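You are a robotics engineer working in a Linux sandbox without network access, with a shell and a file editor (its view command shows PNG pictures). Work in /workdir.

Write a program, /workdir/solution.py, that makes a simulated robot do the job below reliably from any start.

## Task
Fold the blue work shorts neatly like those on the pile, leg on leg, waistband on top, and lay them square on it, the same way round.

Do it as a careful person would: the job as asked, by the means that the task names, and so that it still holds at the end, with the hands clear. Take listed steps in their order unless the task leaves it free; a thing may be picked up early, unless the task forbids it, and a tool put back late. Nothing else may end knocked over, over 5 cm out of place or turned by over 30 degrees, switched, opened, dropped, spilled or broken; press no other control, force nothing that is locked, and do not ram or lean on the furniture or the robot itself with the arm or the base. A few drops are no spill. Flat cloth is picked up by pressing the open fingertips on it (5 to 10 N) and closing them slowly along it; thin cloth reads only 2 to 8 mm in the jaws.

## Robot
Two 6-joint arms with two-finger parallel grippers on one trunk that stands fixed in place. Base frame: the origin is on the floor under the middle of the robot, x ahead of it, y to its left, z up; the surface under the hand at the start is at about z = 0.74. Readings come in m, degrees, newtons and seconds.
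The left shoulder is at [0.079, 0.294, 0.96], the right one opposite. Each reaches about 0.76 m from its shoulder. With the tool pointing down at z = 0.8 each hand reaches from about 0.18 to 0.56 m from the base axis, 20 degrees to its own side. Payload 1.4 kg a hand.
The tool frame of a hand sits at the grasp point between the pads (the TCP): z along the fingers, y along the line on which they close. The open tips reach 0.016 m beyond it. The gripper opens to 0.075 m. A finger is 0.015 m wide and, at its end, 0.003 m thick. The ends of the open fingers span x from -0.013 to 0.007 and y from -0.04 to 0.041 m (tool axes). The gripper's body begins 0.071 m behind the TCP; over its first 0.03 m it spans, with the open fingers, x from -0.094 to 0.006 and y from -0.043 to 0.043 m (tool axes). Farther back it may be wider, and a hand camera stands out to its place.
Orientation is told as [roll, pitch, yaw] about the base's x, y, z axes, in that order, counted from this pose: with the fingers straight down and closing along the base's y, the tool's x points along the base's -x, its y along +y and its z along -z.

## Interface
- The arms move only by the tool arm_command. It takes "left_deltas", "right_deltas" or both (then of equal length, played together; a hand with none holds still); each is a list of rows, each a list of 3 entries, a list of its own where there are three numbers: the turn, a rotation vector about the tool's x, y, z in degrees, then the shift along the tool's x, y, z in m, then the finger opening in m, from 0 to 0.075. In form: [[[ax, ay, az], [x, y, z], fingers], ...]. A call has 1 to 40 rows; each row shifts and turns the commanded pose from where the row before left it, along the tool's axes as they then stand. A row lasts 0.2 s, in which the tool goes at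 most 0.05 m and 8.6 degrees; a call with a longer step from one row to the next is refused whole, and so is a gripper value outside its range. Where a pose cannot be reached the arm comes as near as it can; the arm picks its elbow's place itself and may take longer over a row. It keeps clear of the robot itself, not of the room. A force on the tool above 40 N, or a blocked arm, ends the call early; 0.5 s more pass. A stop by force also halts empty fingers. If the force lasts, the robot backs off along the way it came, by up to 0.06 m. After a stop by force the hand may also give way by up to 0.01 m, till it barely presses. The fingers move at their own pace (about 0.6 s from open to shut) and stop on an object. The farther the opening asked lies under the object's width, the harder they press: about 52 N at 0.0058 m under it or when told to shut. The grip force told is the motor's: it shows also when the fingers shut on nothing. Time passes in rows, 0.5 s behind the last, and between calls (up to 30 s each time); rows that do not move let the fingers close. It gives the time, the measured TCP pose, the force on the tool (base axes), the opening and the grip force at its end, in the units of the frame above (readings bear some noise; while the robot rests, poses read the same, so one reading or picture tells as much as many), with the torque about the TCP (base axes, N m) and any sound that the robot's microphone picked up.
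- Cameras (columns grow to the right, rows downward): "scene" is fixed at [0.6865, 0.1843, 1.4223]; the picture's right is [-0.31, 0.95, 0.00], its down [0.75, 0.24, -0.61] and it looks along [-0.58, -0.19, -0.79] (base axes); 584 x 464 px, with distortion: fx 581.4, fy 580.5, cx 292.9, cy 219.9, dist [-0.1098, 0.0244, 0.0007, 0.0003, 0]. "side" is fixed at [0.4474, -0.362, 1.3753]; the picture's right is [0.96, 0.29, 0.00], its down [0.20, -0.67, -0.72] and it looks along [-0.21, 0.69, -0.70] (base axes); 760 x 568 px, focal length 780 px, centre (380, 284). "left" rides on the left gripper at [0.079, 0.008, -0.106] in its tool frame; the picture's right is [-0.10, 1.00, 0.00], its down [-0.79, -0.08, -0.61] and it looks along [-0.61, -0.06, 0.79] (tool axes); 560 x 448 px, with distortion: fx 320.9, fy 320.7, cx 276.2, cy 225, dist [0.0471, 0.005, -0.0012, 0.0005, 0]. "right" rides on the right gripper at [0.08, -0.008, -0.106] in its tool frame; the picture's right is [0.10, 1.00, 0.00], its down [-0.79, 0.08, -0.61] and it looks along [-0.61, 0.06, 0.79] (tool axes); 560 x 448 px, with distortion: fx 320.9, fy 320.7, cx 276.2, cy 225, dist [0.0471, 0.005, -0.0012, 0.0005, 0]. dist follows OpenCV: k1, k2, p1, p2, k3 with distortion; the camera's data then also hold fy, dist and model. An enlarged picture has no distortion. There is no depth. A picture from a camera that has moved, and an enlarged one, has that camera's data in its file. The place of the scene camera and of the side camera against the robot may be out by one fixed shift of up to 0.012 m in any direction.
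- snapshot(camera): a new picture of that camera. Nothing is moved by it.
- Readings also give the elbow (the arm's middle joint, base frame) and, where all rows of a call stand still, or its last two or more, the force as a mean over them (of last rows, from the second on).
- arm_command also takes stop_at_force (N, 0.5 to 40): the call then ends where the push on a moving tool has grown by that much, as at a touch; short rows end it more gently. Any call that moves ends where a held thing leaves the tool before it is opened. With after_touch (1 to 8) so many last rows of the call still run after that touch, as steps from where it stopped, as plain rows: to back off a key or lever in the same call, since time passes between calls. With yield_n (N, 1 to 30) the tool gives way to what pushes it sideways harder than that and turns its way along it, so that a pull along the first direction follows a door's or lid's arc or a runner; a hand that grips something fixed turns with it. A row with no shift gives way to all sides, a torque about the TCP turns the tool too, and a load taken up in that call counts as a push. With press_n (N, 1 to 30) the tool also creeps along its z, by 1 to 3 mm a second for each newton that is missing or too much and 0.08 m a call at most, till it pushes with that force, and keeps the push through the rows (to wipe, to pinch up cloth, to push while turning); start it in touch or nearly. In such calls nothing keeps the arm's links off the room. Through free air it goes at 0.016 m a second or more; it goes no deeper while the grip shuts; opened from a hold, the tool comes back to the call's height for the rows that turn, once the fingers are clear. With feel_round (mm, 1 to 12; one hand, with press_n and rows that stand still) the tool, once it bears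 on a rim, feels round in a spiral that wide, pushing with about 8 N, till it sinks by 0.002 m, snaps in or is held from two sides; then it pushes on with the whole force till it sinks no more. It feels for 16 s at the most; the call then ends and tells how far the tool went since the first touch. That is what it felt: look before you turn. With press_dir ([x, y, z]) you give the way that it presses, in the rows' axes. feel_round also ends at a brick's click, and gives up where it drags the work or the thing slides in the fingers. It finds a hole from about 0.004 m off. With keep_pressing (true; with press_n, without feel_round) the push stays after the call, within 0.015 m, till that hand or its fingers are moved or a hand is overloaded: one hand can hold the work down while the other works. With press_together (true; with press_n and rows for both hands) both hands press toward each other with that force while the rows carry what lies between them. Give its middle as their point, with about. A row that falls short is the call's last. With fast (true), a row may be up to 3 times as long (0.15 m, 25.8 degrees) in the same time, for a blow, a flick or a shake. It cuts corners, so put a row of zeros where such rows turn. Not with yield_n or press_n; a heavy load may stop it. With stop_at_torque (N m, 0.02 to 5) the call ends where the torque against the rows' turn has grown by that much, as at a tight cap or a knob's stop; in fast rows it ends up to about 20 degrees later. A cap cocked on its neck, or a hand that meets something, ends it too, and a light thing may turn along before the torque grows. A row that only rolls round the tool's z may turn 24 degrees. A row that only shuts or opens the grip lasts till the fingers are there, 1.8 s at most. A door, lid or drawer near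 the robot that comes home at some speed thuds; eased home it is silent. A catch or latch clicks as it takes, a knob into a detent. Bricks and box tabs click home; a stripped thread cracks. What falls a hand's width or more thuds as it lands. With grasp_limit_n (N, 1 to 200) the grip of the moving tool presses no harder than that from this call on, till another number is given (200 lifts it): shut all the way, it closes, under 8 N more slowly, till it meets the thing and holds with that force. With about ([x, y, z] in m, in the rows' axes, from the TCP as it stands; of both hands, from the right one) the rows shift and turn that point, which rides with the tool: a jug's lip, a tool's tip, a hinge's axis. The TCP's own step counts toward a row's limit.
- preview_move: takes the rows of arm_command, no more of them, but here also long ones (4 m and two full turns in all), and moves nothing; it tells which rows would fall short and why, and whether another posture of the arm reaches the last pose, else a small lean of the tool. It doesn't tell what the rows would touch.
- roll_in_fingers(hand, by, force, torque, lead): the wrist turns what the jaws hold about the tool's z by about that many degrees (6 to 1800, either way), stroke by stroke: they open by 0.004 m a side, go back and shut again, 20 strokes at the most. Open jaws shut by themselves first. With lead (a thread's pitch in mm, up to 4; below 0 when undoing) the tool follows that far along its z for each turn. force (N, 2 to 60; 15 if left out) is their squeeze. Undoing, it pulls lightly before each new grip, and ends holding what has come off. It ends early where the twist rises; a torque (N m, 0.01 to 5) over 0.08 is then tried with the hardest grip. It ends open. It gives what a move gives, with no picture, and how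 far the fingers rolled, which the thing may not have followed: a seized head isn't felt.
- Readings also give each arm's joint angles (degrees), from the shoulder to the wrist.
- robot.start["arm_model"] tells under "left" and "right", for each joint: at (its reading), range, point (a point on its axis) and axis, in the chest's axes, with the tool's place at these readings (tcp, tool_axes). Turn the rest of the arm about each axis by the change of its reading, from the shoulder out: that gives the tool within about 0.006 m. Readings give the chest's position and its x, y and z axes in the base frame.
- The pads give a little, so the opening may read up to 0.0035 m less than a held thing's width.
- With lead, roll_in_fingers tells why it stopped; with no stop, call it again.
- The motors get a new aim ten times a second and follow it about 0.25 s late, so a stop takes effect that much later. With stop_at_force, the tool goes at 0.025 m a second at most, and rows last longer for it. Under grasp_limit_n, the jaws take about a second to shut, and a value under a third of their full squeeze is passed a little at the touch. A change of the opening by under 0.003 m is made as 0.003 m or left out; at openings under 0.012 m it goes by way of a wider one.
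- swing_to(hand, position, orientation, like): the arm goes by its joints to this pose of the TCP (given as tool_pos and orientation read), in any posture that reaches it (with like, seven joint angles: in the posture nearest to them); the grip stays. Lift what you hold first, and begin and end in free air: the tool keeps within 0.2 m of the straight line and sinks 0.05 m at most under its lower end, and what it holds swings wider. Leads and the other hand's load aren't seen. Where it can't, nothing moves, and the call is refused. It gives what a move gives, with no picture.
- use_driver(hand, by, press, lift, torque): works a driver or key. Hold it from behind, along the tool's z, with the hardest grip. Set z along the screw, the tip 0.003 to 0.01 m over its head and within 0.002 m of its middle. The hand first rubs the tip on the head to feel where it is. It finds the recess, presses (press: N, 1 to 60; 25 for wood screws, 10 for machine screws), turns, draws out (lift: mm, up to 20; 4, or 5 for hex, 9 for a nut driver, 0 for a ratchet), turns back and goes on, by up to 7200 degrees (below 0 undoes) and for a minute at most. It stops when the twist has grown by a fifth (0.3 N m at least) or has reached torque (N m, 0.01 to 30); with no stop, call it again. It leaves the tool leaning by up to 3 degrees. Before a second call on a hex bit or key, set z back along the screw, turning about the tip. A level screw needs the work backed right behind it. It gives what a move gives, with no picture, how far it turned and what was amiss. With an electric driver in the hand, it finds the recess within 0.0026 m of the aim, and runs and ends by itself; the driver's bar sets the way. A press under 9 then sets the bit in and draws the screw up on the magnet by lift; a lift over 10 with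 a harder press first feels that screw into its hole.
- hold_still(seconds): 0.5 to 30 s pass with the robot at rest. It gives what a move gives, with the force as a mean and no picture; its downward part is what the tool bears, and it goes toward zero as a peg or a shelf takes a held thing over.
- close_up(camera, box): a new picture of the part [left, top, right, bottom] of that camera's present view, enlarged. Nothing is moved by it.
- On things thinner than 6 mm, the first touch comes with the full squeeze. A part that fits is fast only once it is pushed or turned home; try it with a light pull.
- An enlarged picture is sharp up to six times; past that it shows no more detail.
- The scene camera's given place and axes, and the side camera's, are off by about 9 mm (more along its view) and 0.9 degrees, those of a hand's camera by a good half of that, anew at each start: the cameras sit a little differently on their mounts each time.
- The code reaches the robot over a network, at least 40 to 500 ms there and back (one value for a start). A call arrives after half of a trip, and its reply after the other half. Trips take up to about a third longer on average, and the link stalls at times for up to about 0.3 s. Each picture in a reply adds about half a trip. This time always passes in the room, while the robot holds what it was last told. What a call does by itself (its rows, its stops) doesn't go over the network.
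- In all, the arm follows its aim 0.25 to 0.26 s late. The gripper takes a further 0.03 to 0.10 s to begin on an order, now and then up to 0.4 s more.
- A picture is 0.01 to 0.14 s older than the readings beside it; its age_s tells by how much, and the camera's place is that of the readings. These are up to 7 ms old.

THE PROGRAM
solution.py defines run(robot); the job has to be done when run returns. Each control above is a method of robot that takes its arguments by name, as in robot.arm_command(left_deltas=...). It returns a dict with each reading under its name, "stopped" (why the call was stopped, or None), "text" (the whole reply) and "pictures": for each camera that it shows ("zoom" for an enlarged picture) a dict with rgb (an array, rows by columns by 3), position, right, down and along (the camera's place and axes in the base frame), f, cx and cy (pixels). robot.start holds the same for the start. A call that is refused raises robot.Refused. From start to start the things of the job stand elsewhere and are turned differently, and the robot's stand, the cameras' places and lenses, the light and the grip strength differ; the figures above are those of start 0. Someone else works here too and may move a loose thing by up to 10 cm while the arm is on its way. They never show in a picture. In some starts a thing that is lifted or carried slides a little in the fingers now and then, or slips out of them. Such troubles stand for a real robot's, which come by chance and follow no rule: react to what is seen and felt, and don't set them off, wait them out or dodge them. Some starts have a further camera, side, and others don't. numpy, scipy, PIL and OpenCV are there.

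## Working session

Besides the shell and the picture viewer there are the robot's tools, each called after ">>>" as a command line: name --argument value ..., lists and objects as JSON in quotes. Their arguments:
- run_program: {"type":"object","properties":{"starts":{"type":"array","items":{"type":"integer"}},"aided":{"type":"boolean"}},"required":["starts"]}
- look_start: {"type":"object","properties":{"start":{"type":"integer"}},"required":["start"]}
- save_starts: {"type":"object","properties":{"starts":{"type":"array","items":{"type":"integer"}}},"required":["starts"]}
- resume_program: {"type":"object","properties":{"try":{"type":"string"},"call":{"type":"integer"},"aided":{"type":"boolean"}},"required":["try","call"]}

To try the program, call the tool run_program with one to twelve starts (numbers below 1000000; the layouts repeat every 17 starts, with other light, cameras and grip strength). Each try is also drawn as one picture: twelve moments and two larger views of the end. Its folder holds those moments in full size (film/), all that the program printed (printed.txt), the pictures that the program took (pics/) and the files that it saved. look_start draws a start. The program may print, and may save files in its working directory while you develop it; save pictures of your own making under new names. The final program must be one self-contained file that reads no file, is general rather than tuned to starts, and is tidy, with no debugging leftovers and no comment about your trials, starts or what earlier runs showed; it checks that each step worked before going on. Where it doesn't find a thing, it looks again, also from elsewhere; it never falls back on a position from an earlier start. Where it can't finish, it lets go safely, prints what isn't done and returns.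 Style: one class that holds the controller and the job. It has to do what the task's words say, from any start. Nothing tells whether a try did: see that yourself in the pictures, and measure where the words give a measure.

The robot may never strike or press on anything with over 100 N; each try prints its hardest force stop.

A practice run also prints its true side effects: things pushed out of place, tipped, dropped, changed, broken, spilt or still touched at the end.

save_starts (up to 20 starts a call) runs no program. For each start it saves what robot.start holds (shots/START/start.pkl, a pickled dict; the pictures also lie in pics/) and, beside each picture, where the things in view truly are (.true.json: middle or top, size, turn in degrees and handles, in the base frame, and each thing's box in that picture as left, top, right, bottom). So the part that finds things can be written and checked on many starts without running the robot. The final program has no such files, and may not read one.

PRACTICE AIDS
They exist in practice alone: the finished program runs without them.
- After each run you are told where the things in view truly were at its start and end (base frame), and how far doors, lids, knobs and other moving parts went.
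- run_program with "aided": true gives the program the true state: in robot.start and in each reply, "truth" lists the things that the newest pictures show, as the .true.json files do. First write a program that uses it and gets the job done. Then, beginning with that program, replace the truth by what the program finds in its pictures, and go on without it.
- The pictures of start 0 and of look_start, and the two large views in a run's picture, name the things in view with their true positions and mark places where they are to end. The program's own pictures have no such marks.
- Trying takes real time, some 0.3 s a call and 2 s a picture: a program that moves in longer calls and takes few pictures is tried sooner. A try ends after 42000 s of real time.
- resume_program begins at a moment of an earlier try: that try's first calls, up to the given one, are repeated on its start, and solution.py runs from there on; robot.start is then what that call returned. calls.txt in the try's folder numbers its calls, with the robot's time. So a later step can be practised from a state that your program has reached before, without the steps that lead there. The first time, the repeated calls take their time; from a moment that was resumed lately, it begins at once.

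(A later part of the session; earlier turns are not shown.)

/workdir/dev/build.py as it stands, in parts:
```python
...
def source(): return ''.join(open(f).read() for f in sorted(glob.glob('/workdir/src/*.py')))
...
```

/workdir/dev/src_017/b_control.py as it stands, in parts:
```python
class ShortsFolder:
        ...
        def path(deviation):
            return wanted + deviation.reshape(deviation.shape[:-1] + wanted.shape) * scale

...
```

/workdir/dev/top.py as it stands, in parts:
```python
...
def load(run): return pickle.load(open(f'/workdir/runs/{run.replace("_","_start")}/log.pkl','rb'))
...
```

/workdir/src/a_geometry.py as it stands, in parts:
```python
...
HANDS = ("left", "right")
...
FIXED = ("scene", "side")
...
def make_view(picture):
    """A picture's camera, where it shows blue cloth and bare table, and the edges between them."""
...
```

View /workdir/tmp/a.png

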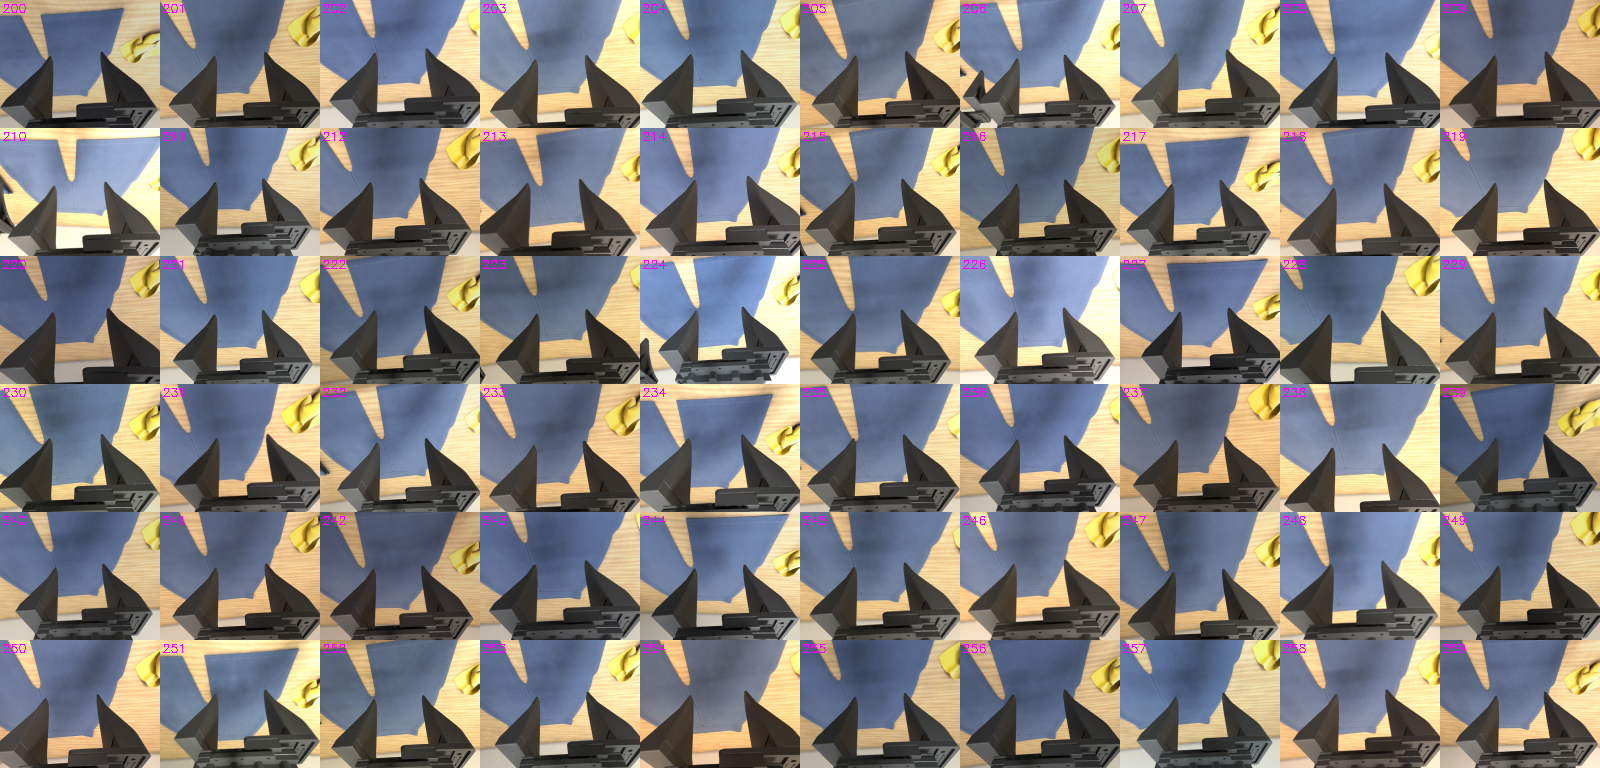

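View /workdir/tmp/b.png

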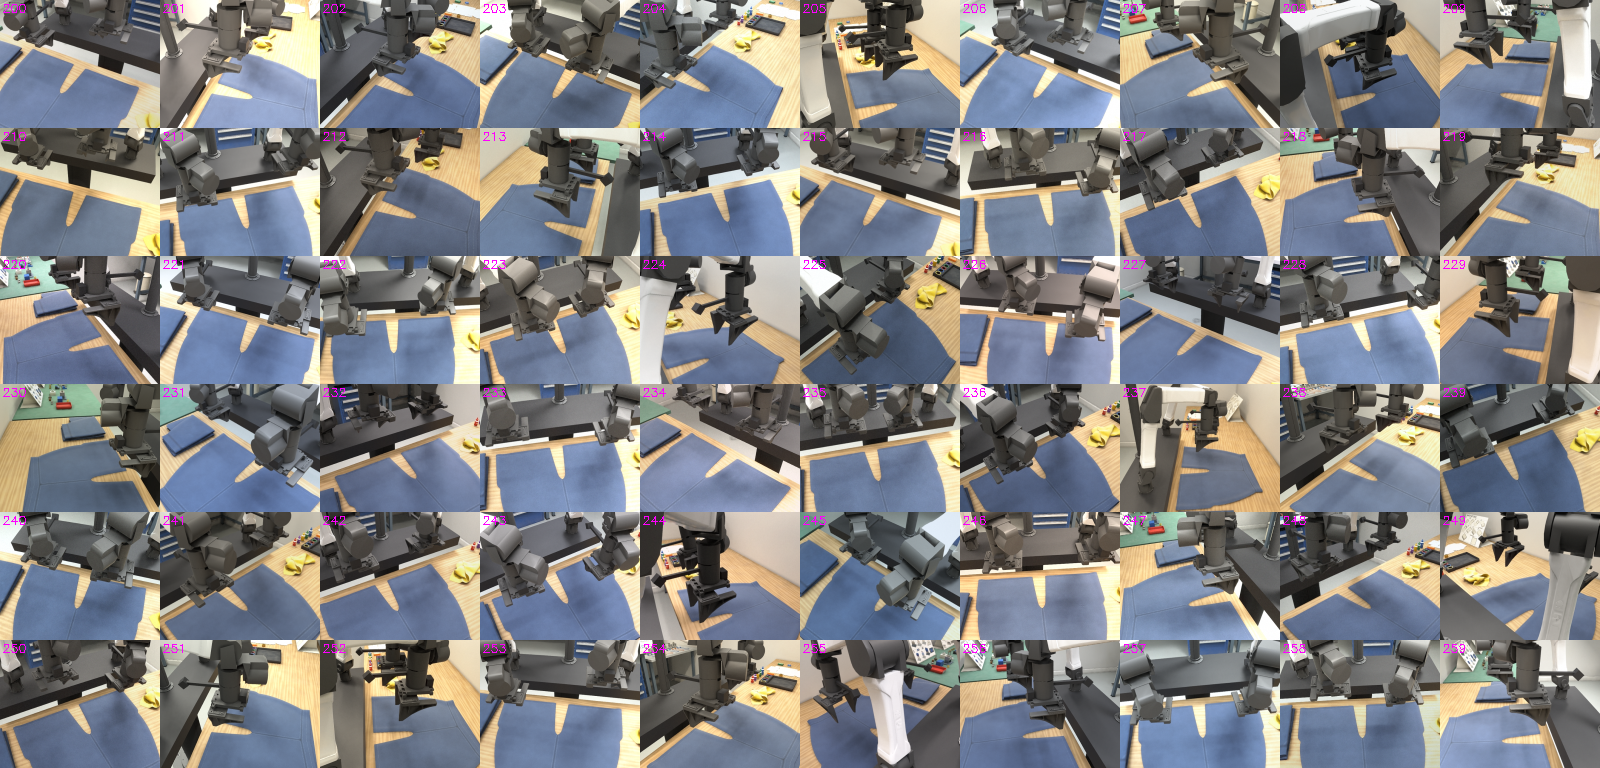

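```bash
cd /workdir; cat > dev/col.py <<'E'
import sys,pickle,json,glob;sys.path.insert(0,'dev');from build import *
exec(source())
import os
R={}
for d in sorted(glob.glob('shots/*')):
    n=int(d.split('/')[1]);st=pickle.load(open(d+'/start.pkl','rb'))
    T=[t for f in glob.glob(d+'/pics/*.true.json') for t in (lambda j:j if isinstance(j,list) else j.get('things',j))(json.load(open(f))) if t['name']=='blue work shorts'][0]
    K=np.array(T['own_corners']);pose=np.array([K[0,0],(K[0,1]+K[1,1])/2,0])
    for cam,p in st['pictures'].items():
        v=make_view(p);im=cv2.GaussianBlur(p['rgb'],(0,0),1.5).astype(np.float32)+4
        u=np.log(im[...,2]/im[...,0]);w=np.log(im[...,1]/np.sqrt(im[...,0]*im[...,2]));ok=im.max(2)<250
        b=u[ok&(im.max(2)>35)]
        top=np.percentile(b,[97,90,85,5,15])
        cl=ok&(u>top[2])&(im.max(2)>35)
        if cam in HANDS:
            reg=np.zeros(u.shape,bool);reg[400:440,170:400]=1;reg&=(im.max(2)<120)&(im.max(2)>25)
            nu,nw=np.median(u[reg]),np.median(w[reg])
        else: nu=nw=np.nan
        R[n,cam]=[top[0],top[1],np.median(w[cl]),nu,nw,top[3],top[4]]
pickle.dump(R,open('tmp/col.pkl','wb'))
np.set_printoptions(precision=2,suppress=True,linewidth=200)
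for cam in HANDS+FIXED:
    A=np.array([v for k,v in R.items() if k[1]==cam]);print(cam,len(A));print(np.nanpercentile(A,[0,5,50,95,100],axis=0))
    if cam in HANDS: print('gap',np.percentile(A[:,1]-A[:,3],[0,5,50,95,100]),np.percentile(A[:,2]-A[:,4],[0,5,50,95,100]),np.percentile(A[:,5]-A[:,3],[0,5,50,95,100]))
for n in (254,237,216,205,106,114,224,239):
    print(n,[np.array(R[n,c])[[1,3,5]] for c in HANDS+FIXED if (n,c) in R])
E
OMP_NUM_THREADS=1 python3 dev/col.py 2>&1 | grep -v Warn | tail -50
```

```text
  return fnb._ureduce(a,
left 98
[[ 0.21  0.2  -0.07 -0.33 -0.02 -0.66 -0.59]
 [ 0.29  0.28 -0.07 -0.19 -0.01 -0.61 -0.52]
 [ 0.4   0.39 -0.05 -0.07  0.01 -0.5  -0.35]
 [ 0.5   0.49 -0.02  0.05  0.03 -0.28 -0.1 ]
 [ 0.55  0.55 -0.01  0.1   0.04 -0.15  0.  ]]
gap [0.42 0.44 0.46 0.5  0.53] [-0.06 -0.06 -0.06 -0.05 -0.04] [-0.54 -0.48 -0.44 -0.16 -0.15]
right 98
[[ 0.05  0.04 -0.1  -0.45 -0.06 -0.65 -0.58]
 [ 0.28  0.27 -0.06 -0.21 -0.01 -0.57 -0.48]
 [ 0.42  0.4  -0.04 -0.06  0.   -0.45 -0.27]
 [ 0.53  0.49 -0.02  0.03  0.03 -0.27 -0.09]
 [ 0.64  0.6  -0.    0.14  0.05 -0.18 -0.02]]
gap [0.44 0.45 0.47 0.49 0.54] [-0.06 -0.06 -0.05 -0.04 -0.03] [-0.48 -0.45 -0.4  -0.19 -0.15]
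scene 98
[[ 0.24  0.2  -0.07   nan   nan -0.64 -0.6 ]
 [ 0.28  0.27 -0.06   nan   nan -0.58 -0.43]
 [ 0.39  0.37 -0.04   nan   nan -0.45 -0.17]
 [ 0.52  0.5  -0.02   nan   nan -0.29 -0.03]
 [ 0.55  0.54 -0.01   nan   nan -0.14  0.  ]]
side 98
[[ 0.21  0.19 -0.08   nan   nan -0.62 -0.58]
 [ 0.26  0.24 -0.06   nan   nan -0.61 -0.51]
 [ 0.36  0.35 -0.04   nan   nan -0.49 -0.22]
 [ 0.49  0.48 -0.02   nan   nan -0.25 -0.07]
 [ 0.59  0.57 -0.     nan   nan -0.09  0.05]]
254 [array([ 0.2 , -0.33, -0.49]), array([ 0.42, -0.05, -0.45]), array([ 0.27,   nan, -0.54]), array([ 0.23,   nan, -0.39])]
237 [array([ 0.28, -0.18, -0.64]), array([ 0.3 , -0.16, -0.6 ]), array([ 0.2 ,   nan, -0.64]), array([ 0.28,   nan, -0.6 ])]
216 [array([ 0.34, -0.11, -0.55]), array([ 0.37, -0.11, -0.48]), array([ 0.3 ,   nan, -0.37]), array([ 0.27,   nan, -0.61])]
205 [array([ 0.29, -0.19, -0.61]), array([ 0.33, -0.13, -0.52]), array([ 0.26,   nan, -0.58]), array([ 0.29,   nan, -0.54])]
106 [array([ 0.26, -0.19, -0.62]), array([ 0.24, -0.25, -0.52]), array([ 0.29,   nan, -0.6 ]), array([ 0.21,   nan, -0.58])]
114 [array([ 0.27, -0.17, -0.53]), array([ 0.34, -0.12, -0.51]), array([ 0.24,   nan, -0.44]), array([ 0.26,   nan, -0.62])]
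224 [array([ 0.51,  0.08, -0.28]), array([ 0.47,  0.03, -0.35]), array([ 0.37,   nan, -0.46]), array([ 0.31,   nan, -0.5 ])]
239 [array([ 0.49,  0.04, -0.51]), array([ 0.44, -0.03, -0.51]), array([ 0.47,   nan, -0.46]), array([ 0.43,   nan, -0.5 ])]
```

```bash
cd /workdir; cat > dev/col2.py <<'E'
import sys,pickle,json,glob;sys.path.insert(0,'dev');from build import *
exec(source())
np.set_printoptions(precision=2,suppress=True,linewidth=220)
for run in ('019_start114','019_start123','019_start108','019_start105'):
    L=pickle.load(open(f'runs/{run}/log.pkl','rb'))
    for cam in HANDS+FIXED:
        o=[];q=[]
        for e in [e for e in L if e['cam']==cam][:16]:
            im=cv2.GaussianBlur(e['pic']['rgb'],(0,0),1.5).astype(np.float32)+4
            u=np.log(im[...,2]/im[...,0]);ok=(im.max(2)<250)&(im.max(2)>35)
            reg=np.zeros(u.shape,bool);reg[400:440,170:400]=1;reg&=(im.max(2)<120)&(im.max(2)>25)
            o.append(np.median(u[reg]) if reg.any() else np.nan);q.append(np.percentile(u[ok],93))
        print(run,cam,np.array(q))
        if cam in HANDS: print('      neutral    ',np.array(o))
E
OMP_NUM_THREADS=1 python3 dev/col2.py 2>&1 | grep -v Warn | tail -50; for s in 123 140 115 132 103 108 113 104 109 105; do echo == $s; grep -E "landing|overhang|before|after" runs/019_start$s/log.txt | cut -c1-200; done
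```

```text
019_start114 left [0.26 0.27 0.28 0.14 0.19 0.19 0.22 0.18 0.23 0.2  0.22 0.21 0.23 0.21]
      neutral     [-0.18 -0.18 -0.18 -0.19 -0.2  -0.2  -0.21 -0.2  -0.2  -0.19 -0.2  -0.2  -0.2  -0.2 ]
019_start114 right [0.34 0.25 0.4  0.32 0.27 0.31 0.31 0.32 0.31 0.32 0.31 0.31 0.31 0.31 0.42]
      neutral     [-0.17 -0.15 -0.17 -0.18 -0.18 -0.14 -0.17 -0.17 -0.17 -0.16 -0.17 -0.17 -0.17 -0.17 -0.13]
019_start114 scene [-0.09 -0.08  0.21  0.22  0.21  0.22  0.21  0.22  0.21  0.22]
019_start114 side [0.26 0.26 0.26 0.26 0.26 0.26 0.26 0.26 0.26 0.26]
019_start123 left [0.35 0.41 0.41 0.24 0.29 0.29 0.36 0.18 0.37 0.36 0.36 0.36 0.28]
      neutral     [-0.05 -0.05 -0.16 -0.18 -0.25 -0.25 -0.18 -0.41 -0.22 -0.19 -0.19 -0.19 -0.46]
019_start123 right [0.38 0.29 0.41 0.36 0.31 0.37 0.34 0.29 0.37 0.37 0.37 0.47 0.38 0.45 0.36 0.38]
      neutral     [-0.11 -0.12 -0.1  -0.12 -0.1  -0.08 -0.09 -0.08 -0.11 -0.09 -0.08 -0.09 -0.08 -0.08 -0.09 -0.09]
019_start123 scene [ 0.27  0.27  0.27  0.29  0.28  0.28  0.28  0.28  0.29  0.27 -0.1 ]
019_start123 side [-0.05 -0.05  0.34  0.29  0.36  0.3   0.3   0.3   0.31]
019_start108 left [0.47 0.44 0.45 0.39 0.46 0.46 0.45 0.45 0.36 0.34 0.39 0.27 0.42 0.43 0.43 0.43]
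      neutral     [ 0.    0.   -0.06 -0.05 -0.23 -0.23 -0.24 -0.24 -0.13 -0.14 -0.1  -0.1  -0.13 -0.07 -0.07 -0.08]
019_start108 right [0.44 0.45 0.53 0.44 0.46 0.45 0.39 0.39 0.44 0.44 0.44 0.43 0.43 0.5  0.51 0.55]
      neutral     [-0.01  0.01 -0.01  0.01  0.    0.   -0.02 -0.02  0.   -0.02 -0.01 -0.03  0.    0.    0.   -0.01]
019_start108 scene [0.46 0.46 0.46 0.46 0.46 0.46 0.47 0.46 0.46 0.46 0.45 0.45 0.46 0.33 0.33]
019_start108 side [0.4  0.4  0.4  0.39 0.4  0.4  0.4  0.45 0.41 0.42 0.42 0.43 0.43]
019_start105 left [0.38 0.38 0.38 0.29 0.34 0.33 0.34 0.2  0.32 0.34 0.34 0.34 0.27]
      neutral     [-0.09 -0.12 -0.13 -0.24 -0.3  -0.3  -0.26 -0.25 -0.21 -0.17 -0.19 -0.19 -0.45]
019_start105 right [0.48 0.38 0.56 0.47 0.4  0.44 0.44 0.45 0.47 0.49 0.49 0.57 0.49 0.47 0.45 0.48]
      neutral     [0.01 0.03 0.02 0.02 0.02 0.03 0.02 0.02 0.02 0.03 0.03 0.02 0.03 0.03 0.03 0.01]
019_start105 scene [ 0.33  0.33  0.34  0.35  0.35  0.34  0.34  0.34  0.35 -0.07 -0.07]
019_start105 side [0.34 0.34 0.34 0.34 0.33 0.33 0.33 0.34 0.32]
== 123
     landing (array([ 0.37 , -0.325, -3.502]), 42) [ 0.271 -0.45  -3.502]
    overhang [ 6. 22. 13. -4.] hems [ 164 -267] [ 205 -330] waist [ 290 -209] [ 277 -204] neck [291 -19] box [  13 -284] [ 205 -330] [291 -19] [ 34 -10] top 0.802
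    before leg hems [ 164 -267] [ 205 -330] waist [ 290 -209] [ 277 -204] neck [291 -19] box [  13 -284] [ 205 -330] [291 -19] [ 34 -10] top 0.802 [0.773, 0.757, 0.769, 0.799]
    after leg hems [ 164 -267] [ 205 -330] waist [ 290 -210] [ 275 -211] neck [291 -23] box [  13 -284] [ 205 -330] [291 -23] [ 34 -11] top 0.806 [0.773, 0.756, 0.769, 0.797]
== 140
     landing (array([ 0.419, -0.3  , -3.297]), 42) [ 0.27  -0.447 -3.297]
    overhang [ 3. 33. 31. -5.] hems [ 211 -238] [ 203 -314] waist [ 287 -232] [ 274 -224] neck [301 -42] box [  19 -289] [ 203 -314] [301 -42] [ 43 -14] top 0.804
    before leg hems [ 211 -238] [ 203 -314] waist [ 287 -232] [ 274 -224] neck [301 -42] box [  19 -289] [ 203 -314] [301 -42] [ 43 -14] top 0.804 [0.774, 0.772, 0.76, 0.794]
    after leg hems [ 211 -239] [ 203 -315] waist [ 286 -235] [ 275 -231] neck [300 -46] box [  26 -296] [ 203 -315] [300 -46] [ 42 -20] top 0.805 [0.774, 0.772, 0.756, 0.791]
== 115
     landing (array([ 0.437, -0.297,  2.315]), 38) [ 0.278 -0.464  2.315]
    overhang [ 7. 27. 24. -5.] hems [ 207 -303] [ 210 -324] waist [ 288 -214] [ 266 -226] neck [295 -38] box [   3 -272] [ 210 -324] [295 -32] [48 -8] top 0.813
    before leg hems [ 207 -303] [ 210 -324] waist [ 288 -214] [ 266 -226] neck [295 -38] box [   3 -272] [ 210 -324] [295 -32] [48 -8] top 0.813 [0.766, 0.759, 0.768, 0.795]
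    after leg hems [ 207 -304] [ 210 -324] waist [ 288 -214] [ 265 -232] neck [294 -44] box [   2 -272] [ 210 -324] [295 -36] [ 49 -10] top 0.814 [0.765, 0.758, 0.768, 0.791]
== 132
     landing (array([ 0.344, -0.338,  2.203]), 32) [ 0.279 -0.462  2.203]
    overhang [ 4. 20. 13. -4.] hems [ 194 -273] [ 209 -315] waist [ 287 -210] [ 274 -195] neck [282 -15] box [ 23 -10] [  14 -288] [ 209 -315] [282 -15] top 0.804
    before leg hems [ 194 -273] [ 209 -315] waist [ 287 -210] [ 274 -195] neck [282 -15] box [ 23 -10] [  14 -288] [ 209 -315] [282 -15] top 0.804 [0.774, 0.761, 0.775, 0.802]
    after leg hems [ 195 -273] [ 208 -314] waist [ 287 -211] [ 273 -200] neck [282 -17] box [ 24 -11] [  15 -289] [ 208 -314] [282 -17] top 0.804 [0.773, 0.76, 0.774, 0.8]
== 103
     landing (array([ 0.279, -0.364,  0.088]), 28) [ 0.188 -0.458  0.088]
    overhang [ 4. 25. 13. -4.] hems [ 157 -261] [ 211 -312] waist [ 281 -201] [ 272 -189] neck [276  -7] box [ 16 -13] [   9 -273] [ 217 -307] [276  -7] top 0.800
    before leg hems [ 157 -261] [ 211 -312] waist [ 281 -201] [ 272 -189] neck [276  -7] box [ 16 -13] [   9 -273] [ 217 -307] [276  -7] top 0.800 [0.773, 0.756, 0.776, 0.796]
    after leg hems [ 157 -261] [ 210 -317] waist [ 279 -205] [ 270 -195] neck [277 -12] box [ 17 -14] [  15 -280] [ 210 -317] [277 -12] top 0.800 [0.773, 0.754, 0.776, 0.796]
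== 108
     landing (array([ 0.289, -0.255, -1.875]), 14) [ 0.289 -0.255 -1.875]
    overhang [ 4. 20.  4.  7.] hems [ 154 -322] [ 216 -300] waist [ 281 -206] [ 281 -189] neck [285 -12] box [  -4 -279] [ 216 -300] [285 -12] [27 -4] top 0.811
    before pat hems [ 154 -322] [ 216 -300] waist [ 281 -206] [ 281 -189] neck [285 -12] box [  -4 -279] [ 216 -300] [285 -12] [27 -4] top 0.811 [0.772, 0.773, 0.778, 0.799]
    after pat hems [ 154 -322] [ 216 -300] waist [ 281 -206] [ 281 -191] neck [285 -12] box [  -4 -279] [ 216 -300] [285 -11] [27 -4] top 0.811 [0.772, 0.773, 0.778, 0.794]
== 113
     landing (array([ 0.271, -0.334, -5.302]), 28) [ 0.271 -0.334 -5.302]
    overhang [6. 3. 9. 6.] hems [ 160 -333] [ 199 -324] waist [ 283 -179] [ 265 -192] neck [270  -1] box [   3 -290] [ 199 -324] [271   5] [16 -7] top 0.804
    before stroke hems [ 160 -333] [ 199 -324] waist [ 283 -179] [ 265 -192] neck [270  -1] box [   3 -290] [ 199 -324] [271   5] [16 -7] top 0.804 [0.759, 0.771, 0.775, 0.8]
    after stroke hems [ 160 -333] [ 199 -324] waist [ 283 -179] [ 263 -193] neck [270  -2] box [   3 -290] [ 199 -324] [271   4] [16 -7] top 0.804 [0.759, 0.771, 0.775, 0.799]
== 104
     landing (array([ 0.228, -0.338, -0.696]), 18) [ 0.228 -0.338 -0.696]
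    overhang [11. 11. -0.  8.] hems [ 128 -329] [ 198 -318] waist [ 294 -167] [ 272 -194] neck [278  -1] box [28 -4] [   7 -305] [ 198 -318] [279   7] top 0.811
    before stroke hems [ 128 -329] [ 198 -318] waist [ 294 -167] [ 272 -194] neck [278  -1] box [28 -4] [   7 -305] [ 198 -318] [279   7] top 0.811 [0.755, 0.774, 0.774, 0.792]
    after stroke hems [ 128 -329] [ 198 -318] waist [ 294 -167] [ 273 -195] neck [278  -1] box [28 -4] [   7 -306] [ 198 -318] [279   7] top 0.811 [0.755, 0.774, 0.774, 0.787]
== 109
     landing (array([ 0.265, -0.247, -0.31 ]), 8) [ 0.265 -0.247 -0.31 ]
    overhang [ 5. 14. 11. -2.] hems [ 177 -319] [ 199 -332] waist [ 294 -207] [ 273 -186] neck [284 -11] box [ 24 -13] [  21 -286] [ 199 -332] [284 -11] top 0.804
    before slide hems [ 177 -319] [ 199 -332] waist [ 294 -207] [ 273 -186] neck [284 -11] box [ 24 -13] [  21 -286] [ 199 -332] [284 -11] top 0.804 [0.772, 0.763, 0.771, 0.803]
    if 'after' in globals(): after(c, spy)
  File "solution.py", line 1094, in after
== 105
     landing (array([ 0.179, -0.359,  2.711]), 12) [ 0.179 -0.359  2.711]
    overhang [ 8.  6. -5.  2.] hems [ 141 -318] [ 189 -311] waist [ 278 -177] [ 276 -193] neck [273  -1] box [ 20 -10] [   6 -294] [ 189 -311] [272   2] top 0.803
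    before slide hems [ 141 -318] [ 189 -311] waist [ 278 -177] [ 276 -193] neck [273  -1] box [ 20 -10] [   6 -294] [ 189 -311] [272   2] top 0.803 [0.765, 0.777, 0.773, 0.796]
    after slide hems [ 141 -318] [ 189 -311] waist [ 278 -177] [ 278 -195] neck [273  -2] box [ 20 -10] [   6 -294] [ 189 -311] [272   2] top 0.803 [0.765, 0.777, 0.773, 0.791]
```

```bash
cd /workdir; cat dev/top.py | head -40; OMP_NUM_THREADS=1 python3 dev/top.py p 0.0012 4 019 123,140,115,132,103,108,113,104,109,105 square_up:right:0; for s in 123 140 115 132 103 108 113 104 109 105; do echo == $s; grep -E "find_halved.*true base|  take " runs/019_start$s/log.txt | sed 's/.*from//' | cut -c1-200; done
```

```text
"""calibrated top-down pictures from log.pkl"""
import sys,pickle
sys.path.insert(0,'/workdir/dev');import build
exec(build.source())
class R: pass
def load(run): return pickle.load(open(f'/workdir/runs/{run.replace("_","_start")}/log.pkl','rb'))
_A={}
def ctl(run,e):
    r=R();n=run.split('_')[1]
    r.start=pickle.load(open(f'/workdir/shots/{n}/start.pkl','rb')) if 'first' not in e else e['first']
    c=ShortsFolder(r);c.last=e['read'];c.bias=e['bias'];c.mount=e['mount'];c.pile=e['pile'];return c
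def vw(run,e):
    v=ctl(run,e).view(e['cam'],e['pic']);v.rgb=e['pic']['rgb'];return v
def ortho(v,pose,box,res,z):
    us=np.arange(box[1],box[0],-res);vs=np.arange(box[3],box[2],-res)
    G=np.stack(np.meshgrid(us,vs,indexing='ij'),-1).reshape(-1,2)
    P=project(v,np.c_[place(pose,G),np.full(len(G),z)]).reshape(len(us),len(vs),2).astype(np.float32)
    return cv2.remap(v.rgb,P[...,0],P[...,1],cv2.INTER_LINEAR)
def draw(im,pts,box,res,col=(255,0,0)):
    p=np.c_[(box[3]-pts[:,1])/res,(box[1]-pts[:,0])/res]
    cv2.polylines(im,[np.round(p).astype(np.int32)],True,col,1,cv2.LINE_AA)
def truth(e,name): return [t for t in e['truth'] if t['name']==name]
def true_base(e):
    t=truth(e,'blue work shorts')[0];K=np.array(t['own_corners']); a = heading(K[2, :2] - K[1, :2]) - heading(np.array([0.48, 0.118])); return np.r_[K[1, :2] - place([0, 0, a], [0, -0.317]), a]
def true_pile(e):
    t=max(truth(e,'folded blue shorts'),key=lambda t:t['centre'][2]);a=t['yaw']+90;return np.r_[t['centre'][:2]-place([0,0,a],[0.139,-0.1585]),a]
def boost(im):
    f=im.astype(np.float32);b=(f[...,2]-f[...,0])/(f[...,2]+f[...,0]+10)>0.1
    if b.sum()<100: return im
    g=f.mean(2);m=cv2.GaussianBlur(g*b,(0,0),25)/(cv2.GaussianBlur(b.astype(np.float32),(0,0),25)+1e-3)
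    o=f.copy();o[b]=np.clip(150+(cv2.GaussianBlur(g,(0,0),0.7)/(m+1)-1)[b,None]*450,0,255)*[0.8,0.9,1];return o.astype(np.uint8)
def sheet(ims,cols,out='/workdir/tmp/a.png'):
    while len(ims)%cols: ims.append(ims[0]*0)
    cv2.imwrite(out,np.vstack([np.hstack(ims[i:i+cols]) for i in range(0,len(ims),cols)])[...,::-1])
def tile(run,e,kind,res=0.0015):
    v=vw(run,e)
    if kind=='h': pose,box,z,out=true_base(e),(-0.05,0.53,-0.37,0.06),0.746,HALVED
    else: pose,box,z,out=true_pile(e),(-0.07,0.35,-0.38,0.07),0.787,FOLDED
    im=np.ascontiguousarray(boost(ortho(v,pose,box,res,z)));draw(im,out,box,res)
    cv2.putText(im,f"{run} {e['cam']} #{e['n']}",(4,14),0,0.5,(255,0,255),1,cv2.LINE_AA);return im
== 123
     take [0.064 0.294] 
     take [0.433 0.171] 
 [ 0.202 -0.023 21.39 ] seen 1.00 bare 0.01 | true base [ 0.206 -0.023 21.39 ] corners [ 0.051 -0.285] [ 0.464 -0.191] neck [ 0.481 -0.006] top 0.774
 [ 0.208 -0.021 20.117] seen 0.99 bare 0.01 | true base [ 0.206 -0.023 21.39 ] corners [ 0.019 -0.314] [ 0.463 -0.193] neck [ 0.479 -0.006] top 0.770
== 140
     take [0.066 0.295] 
     take [0.428 0.172] 
 [ 0.204 -0.027 21.434] seen 0.99 bare 0.00 | true base [ 0.204 -0.03  21.875] corners [ 0.042 -0.272] [ 0.467 -0.188] neck [ 0.479 -0.003] top 0.776
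 [ 0.204 -0.025 21.553] seen 0.99 bare 0.00 | true base [ 0.204 -0.03  21.78 ] corners [ 0.007 -0.299] [ 0.467 -0.189] neck [ 0.479 -0.003] top 0.766
== 115
     take [0.071 0.292] 
     take [0.432 0.172] 
 [ 0.212 -0.035 24.343] seen 0.99 bare 0.01 | true base [ 0.213 -0.034 24.268] corners [ 0.064 -0.247] [ 0.462 -0.2  ] neck [ 0.48 -0.01] top 0.773
 [ 0.216 -0.033 23.368] seen 0.93 bare 0.01 | true base [ 0.214 -0.034 24.411] corners [ 0.007 -0.316] [ 0.46  -0.202] neck [ 0.478 -0.011] top 0.767
== 132
     take [0.075 0.292] 
     take [0.432 0.17 ] 
 [ 0.212 -0.035 23.709] seen 0.97 bare 0.00 | true base [ 0.216 -0.034 22.873] corners [ 0.069 -0.225] [ 0.465 -0.183] neck [ 0.479 -0.002] top 0.772
 [ 0.214 -0.032 23.03 ] seen 1.00 bare 0.00 | true base [ 0.216 -0.034 22.873] corners [ 0.023 -0.285] [ 0.464 -0.186] neck [ 0.479 -0.004] top 0.774
== 103
     take [0.077 0.294] 
     take [0.433 0.17 ] 
 [ 0.204 -0.022 21.728] seen 0.99 bare 0.00 | true base [ 0.208 -0.019 21.295] corners [ 0.051 -0.272] [ 0.467 -0.181] neck [ 0.479 -0.002] top 0.783
 [ 0.205 -0.019 21.927] seen 0.99 bare 0.00 | true base [ 0.208 -0.019 21.295] corners [ 0.013 -0.304] [ 0.467 -0.184] neck [ 0.479 -0.002] top 0.768
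== 108
     take [0.069 0.299] 
     take [0.435 0.172] 
 [ 0.221  0.066 19.455] seen 0.98 bare 0.01 | true base [ 0.226  0.068 18.812] corners [ 0.025 -0.246] [ 0.472 -0.182] neck [ 0.477 -0.003] top 0.777
 [ 0.224  0.07  18.808] seen 0.89 bare 0.02 | true base [ 0.226  0.068 18.749] corners [ 0.029 -0.334] [ 0.472 -0.186] neck [ 0.476 -0.003] top 0.767
== 113
     take [0.087 0.297] 
     take [0.433 0.171] 
 [ 0.198  0.015 15.788] seen 0.93 bare 0.01 | true base [ 0.2    0.017 15.559] corners [ 0.057 -0.227] [ 0.461 -0.186] neck [ 0.479 -0.008] top 0.781
 [ 0.202  0.016 14.997] seen 0.88 bare 0.01 | true base [ 0.199  0.016 15.66 ] corners [ 0.02  -0.329] [ 0.461 -0.204] neck [ 0.48  -0.014] top 0.770
== 104
     take [0.075 0.302] 
     take [0.432 0.17 ] 
 [ 0.195  0.019 15.263] seen 0.91 bare 0.01 | true base [ 0.196  0.019 15.243] corners [ 0.03  -0.248] [ 0.465 -0.193] neck [ 0.479 -0.007] top 0.774
 [ 0.199  0.02  14.072] seen 0.94 bare 0.00 | true base [ 0.195  0.019 15.3  ] corners [ 0.026 -0.329] [ 0.466 -0.206] neck [ 0.478 -0.016] top 0.769
== 109
     take [0.085 0.287] 
     take [0.437 0.172] 
 [0.181 0.082 6.213] seen 1.00 bare 0.01 | true base [0.186 0.084 5.796] corners [ 0.045 -0.217] [ 0.463 -0.172] neck [ 0.479 -0.002] top 0.780
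 [0.181 0.086 5.69 ] seen 1.00 bare 0.01 | true base [0.187 0.084 5.687] corners [ 0.008 -0.309] [ 0.462 -0.185] neck [ 0.478 -0.005] top 0.775
== 105
     take [0.068 0.302] 
     take [0.431 0.17 ] 
 [ 0.191  0.014 15.396] seen 0.96 bare 0.00 | true base [ 0.195  0.019 15.086] corners [ 0.013 -0.252] [ 0.463 -0.194] neck [ 0.478 -0.011] top 0.776
 [ 0.194  0.015 14.673] seen 0.92 bare 0.01 | true base [ 0.196  0.019 15.142] corners [ 0.017 -0.34 ] [ 0.463 -0.211] neck [ 0.477 -0.022] top 0.770
```

```bash
cd /workdir; sed -n 40,80p dev/top.py; ls -la tmp/a.png
```

```text
    cv2.putText(im,f"{run} {e['cam']} #{e['n']}",(4,14),0,0.5,(255,0,255),1,cv2.LINE_AA);return im
if __name__=='__main__':
    kind,res,cols,batch,starts=sys.argv[1:6];ims=[]
    for s in starts.split(','):
        run=batch+'_'+s;L=load(run)
        for a in sys.argv[6:]:
            tag,cam,k=a.split(':');E=[e for e in L if tag in e['tag'] and e['cam']==cam]
            try: ims.append(tile(run,E[int(k)],kind,float(res)))
            except IndexError: ims.append(tile(run,L[-1],kind,float(res))*0)
    sheet(ims,int(cols))
-rw-r--r-- 1 agent agent 1820914 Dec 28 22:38 tmp/a.png
```

View /workdir/tmp/a.png

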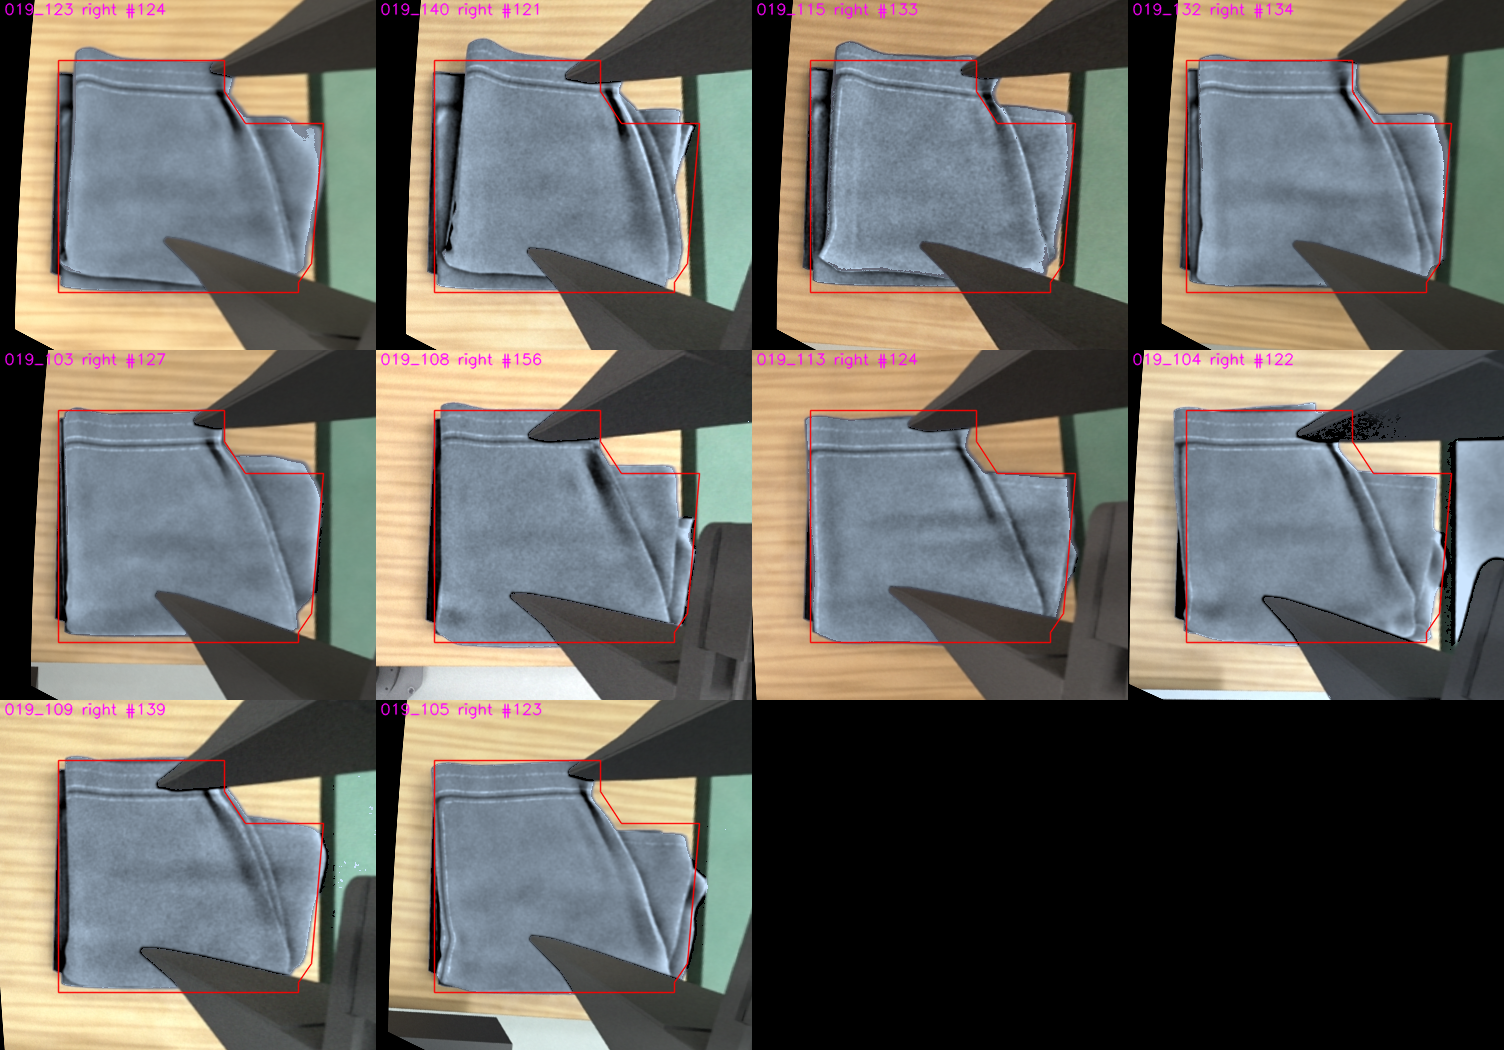

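```bash
cd /workdir; cat > dev/hem.py <<'E'
import sys,re,glob
for b in sys.argv[1:]:
  for d in sorted(glob.glob(f'runs/{b}_start*'),key=lambda s:int(s.split('start')[1])%17):
    t=open(d+'/log.txt').read();n=int(d.split('start')[1])
    H=re.findall(r'find_halved.*true base \[(.*?)\] corners \[(.*?)\] \[(.*?)\] neck \[(.*?)\]',t)
    if len(H)<2: continue
    f=lambda s:' '.join('%4d'%round(1000*float(x)) for x in s.split())
    tk=re.findall(r'  take \[(.*?)\]',t);y=re.findall(r'gather<take .*\| r \[.*?\] \[ *(\d+)',t)
    o=re.findall(r'(?:overhang|END).*?hems \[(.*?)\] \[(.*?)\]',t)[0];sl=re.findall(r'landing.*\), (\d+)\)',t)
    print(b,'%3d L%-2d'%(n,n%17),'yaw',y[0] if y else '','ang',H[0][0].split()[2][:2],'take',f(tk[0]),'| F1',f(H[0][1]),'| sm',f(H[1][1]),'w',f(H[1][2]),'nk',f(H[1][3])[5:],'| slant',sl and sl[0],'hems',o[0],'/',o[1])
E
python3 dev/hem.py 016 017 019; diff <(grep -n "SHORT =\|^LAY" -A1 dev/src_017/*.py | cut -d: -f3-) /dev/null
```

```text
016   0 L0  yaw 84 ang 0. take   88  290 | F1   74 -235 | sm   35 -355 w  469 -226 nk  -32 | slant [] hems  116 -270 /  199 -273
016   1 L1  yaw 74 ang 21 take   73  294 | F1   85 -292 | sm   23 -345 w  473 -214 nk  -21 | slant [] hems  134 -257 /  202 -289
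016   3 L3  yaw 77 ang 14 take   66  299 | F1   37 -259 | sm   26 -352 w  471 -213 nk  -21 | slant [] hems  130 -264 /  205 -278
016   4 L4  yaw 71 ang 21 take   67  294 | F1   61 -297 | sm   17 -331 w  469 -205 nk  -14 | slant [] hems  176 -292 /  201 -284
016   5 L5  yaw 76 ang 6. take   81  293 | F1   23 -290 | sm   15 -325 w  460 -195 nk  -14 | slant [] hems  154 -297 /  204 -287
016   8 L8  yaw 79 ang 8. take   75  297 | F1   44 -269 | sm   33 -334 w  470 -221 nk  -27 | slant [] hems  112 -281 /  193 -297
016  11 L11 yaw 77 ang 13 take   93  300 | F1   74 -251 | sm   29 -350 w  472 -210 nk  -16 | slant [] hems  113 -282 /  195 -294
016  14 L14 yaw 76 ang 18 take   83  290 | F1   72 -244 | sm   21 -342 w  470 -215 nk  -22 | slant [] hems  176 -292 /  200 -274
016  15 L15 yaw 79 ang 18 take   82  294 | F1   64 -238 | sm   25 -348 w  471 -195 nk  -19 | slant [] hems  102 -312 /  185 -306
017   0 L0  yaw 82 ang 4. take   88  287 | F1   58 -209 | sm   12 -320 w  456 -200 nk  -19 | slant 10 hems  152 -320 /  190 -321
017   1 L1  yaw 71 ang 25 take   72  293 | F1   62 -239 | sm   10 -315 w  453 -191 nk  -14 | slant 26 hems  183 -284 /  198 -301
017   2 L2  yaw 75 ang 14 take   73  298 | F1   49 -244 | sm   16 -330 w  462 -204 nk  -14 | slant 20 hems  142 -323 /  164 -326
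017   4 L4  yaw 71 ang 20 take   65  296 | F1   52 -285 | sm   16 -315 w  465 -199 nk   -9 | slant 36 hems  189 -269 /  205 -287
017   5 L5  yaw 75 ang 6. take   81  292 | F1   22 -261 | sm    7 -314 w  458 -187 nk  -10 | slant 0 hems  149 -315 /  171 -327
017   6 L6  yaw 78 ang 18 take   60  290 | F1   23 -243 | sm   18 -323 w  483 -214 nk  -20 | slant 12 hems  148 -308 /  205 -291
017   8 L8  yaw 79 ang 10 take   74  297 | F1   40 -276 | sm   18 -309 w  465 -198 nk   -9 | slant 20 hems  134 -306 /  167 -330
017   9 L9  yaw 97 ang 7. take   63  298 | F1   16 -267 | sm   26 -341 w  465 -215 nk  -24 | slant 10 hems  131 -311 /  171 -327
017  11 L11 yaw 77 ang 13 take   92  298 | F1   65 -233 | sm   22 -334 w  469 -201 nk  -11 | slant 24 hems  101 -325 /  157 -321
017  12 L12 yaw 72 ang 22 take   65  299 | F1   32 -243 | sm   13 -334 w  464 -202 nk  -13 | slant 20 hems  151 -302 /  176 -307
017  13 L13 yaw 72 ang 23 take   79  293 | F1   67 -234 | sm   27 -318 w  469 -192 nk   -5 | slant 28 hems  140 -278 /  189 -286
017  16 L16 yaw 82 ang 13 take   85  295 | F1   39 -248 | sm   17 -350 w  469 -213 nk  -20 | slant 10 hems  127 -321 /  179 -311
019 103 L1  yaw 71 ang 21 take   77  294 | F1   51 -272 | sm   13 -304 w  467 -184 nk   -2 | slant 28 hems  157 -261 /  211 -312
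019 104 L2  yaw 76 ang 15 take   75  302 | F1   30 -248 | sm   26 -329 w  466 -206 nk  -16 | slant 18 hems  128 -329 /  198 -318
019 105 L3  yaw 78 ang 15 take   68  302 | F1   13 -252 | sm   17 -340 w  463 -211 nk  -22 | slant 12 hems  141 -318 /  189 -311
019 123 L4  yaw 71 ang 21 take   64  294 | F1   51 -285 | sm   19 -314 w  463 -193 nk   -6 | slant 42 hems  164 -267 /  205 -330
019 140 L4  yaw 71 ang 21 take   66  295 | F1   42 -272 | sm    7 -299 w  467 -189 nk   -3 | slant 42 hems  211 -238 /  203 -314
019 108 L6  yaw 98 ang 18 take   69  299 | F1   25 -246 | sm   29 -334 w  472 -186 nk   -3 | slant 14 hems  154 -322 /  216 -300
019 109 L7  yaw 80 ang 5. take   85  287 | F1   45 -217 | sm    8 -309 w  462 -185 nk   -5 | slant 8 hems  177 -319 /  199 -332
019 113 L11 yaw 75 ang 15 take   87  297 | F1   57 -227 | sm   20 -329 w  461 -204 nk  -14 | slant 28 hems  160 -333 /  199 -324
019 132 L13 yaw 72 ang 22 take   75  292 | F1   69 -225 | sm   23 -285 w  464 -186 nk   -4 | slant 32 hems  194 -273 /  209 -315
019 115 L13 yaw 72 ang 24 take   71  292 | F1   64 -247 | sm    7 -316 w  460 -202 nk  -11 | slant 38 hems  207 -303 /  210 -324
1,5d0
< LAY = np.array([[0.305, 1], [0.25, 1], [0.19, 1], [0.13, 1], [0.078, 0.7], [0.042, 0.35], [0.02, 0]])
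< dev/src_017/a_geometry.py-57-
< --
<     SHORT = np.array([[0, 0.01], [-0.008, 0.022]])
< dev/src_017/c_job.py-335-    INSET, SHIFT, DRAG, TOW, SLANT, REACH = 0.022, -0.006, 0.0, 52, 10, 0.768
```

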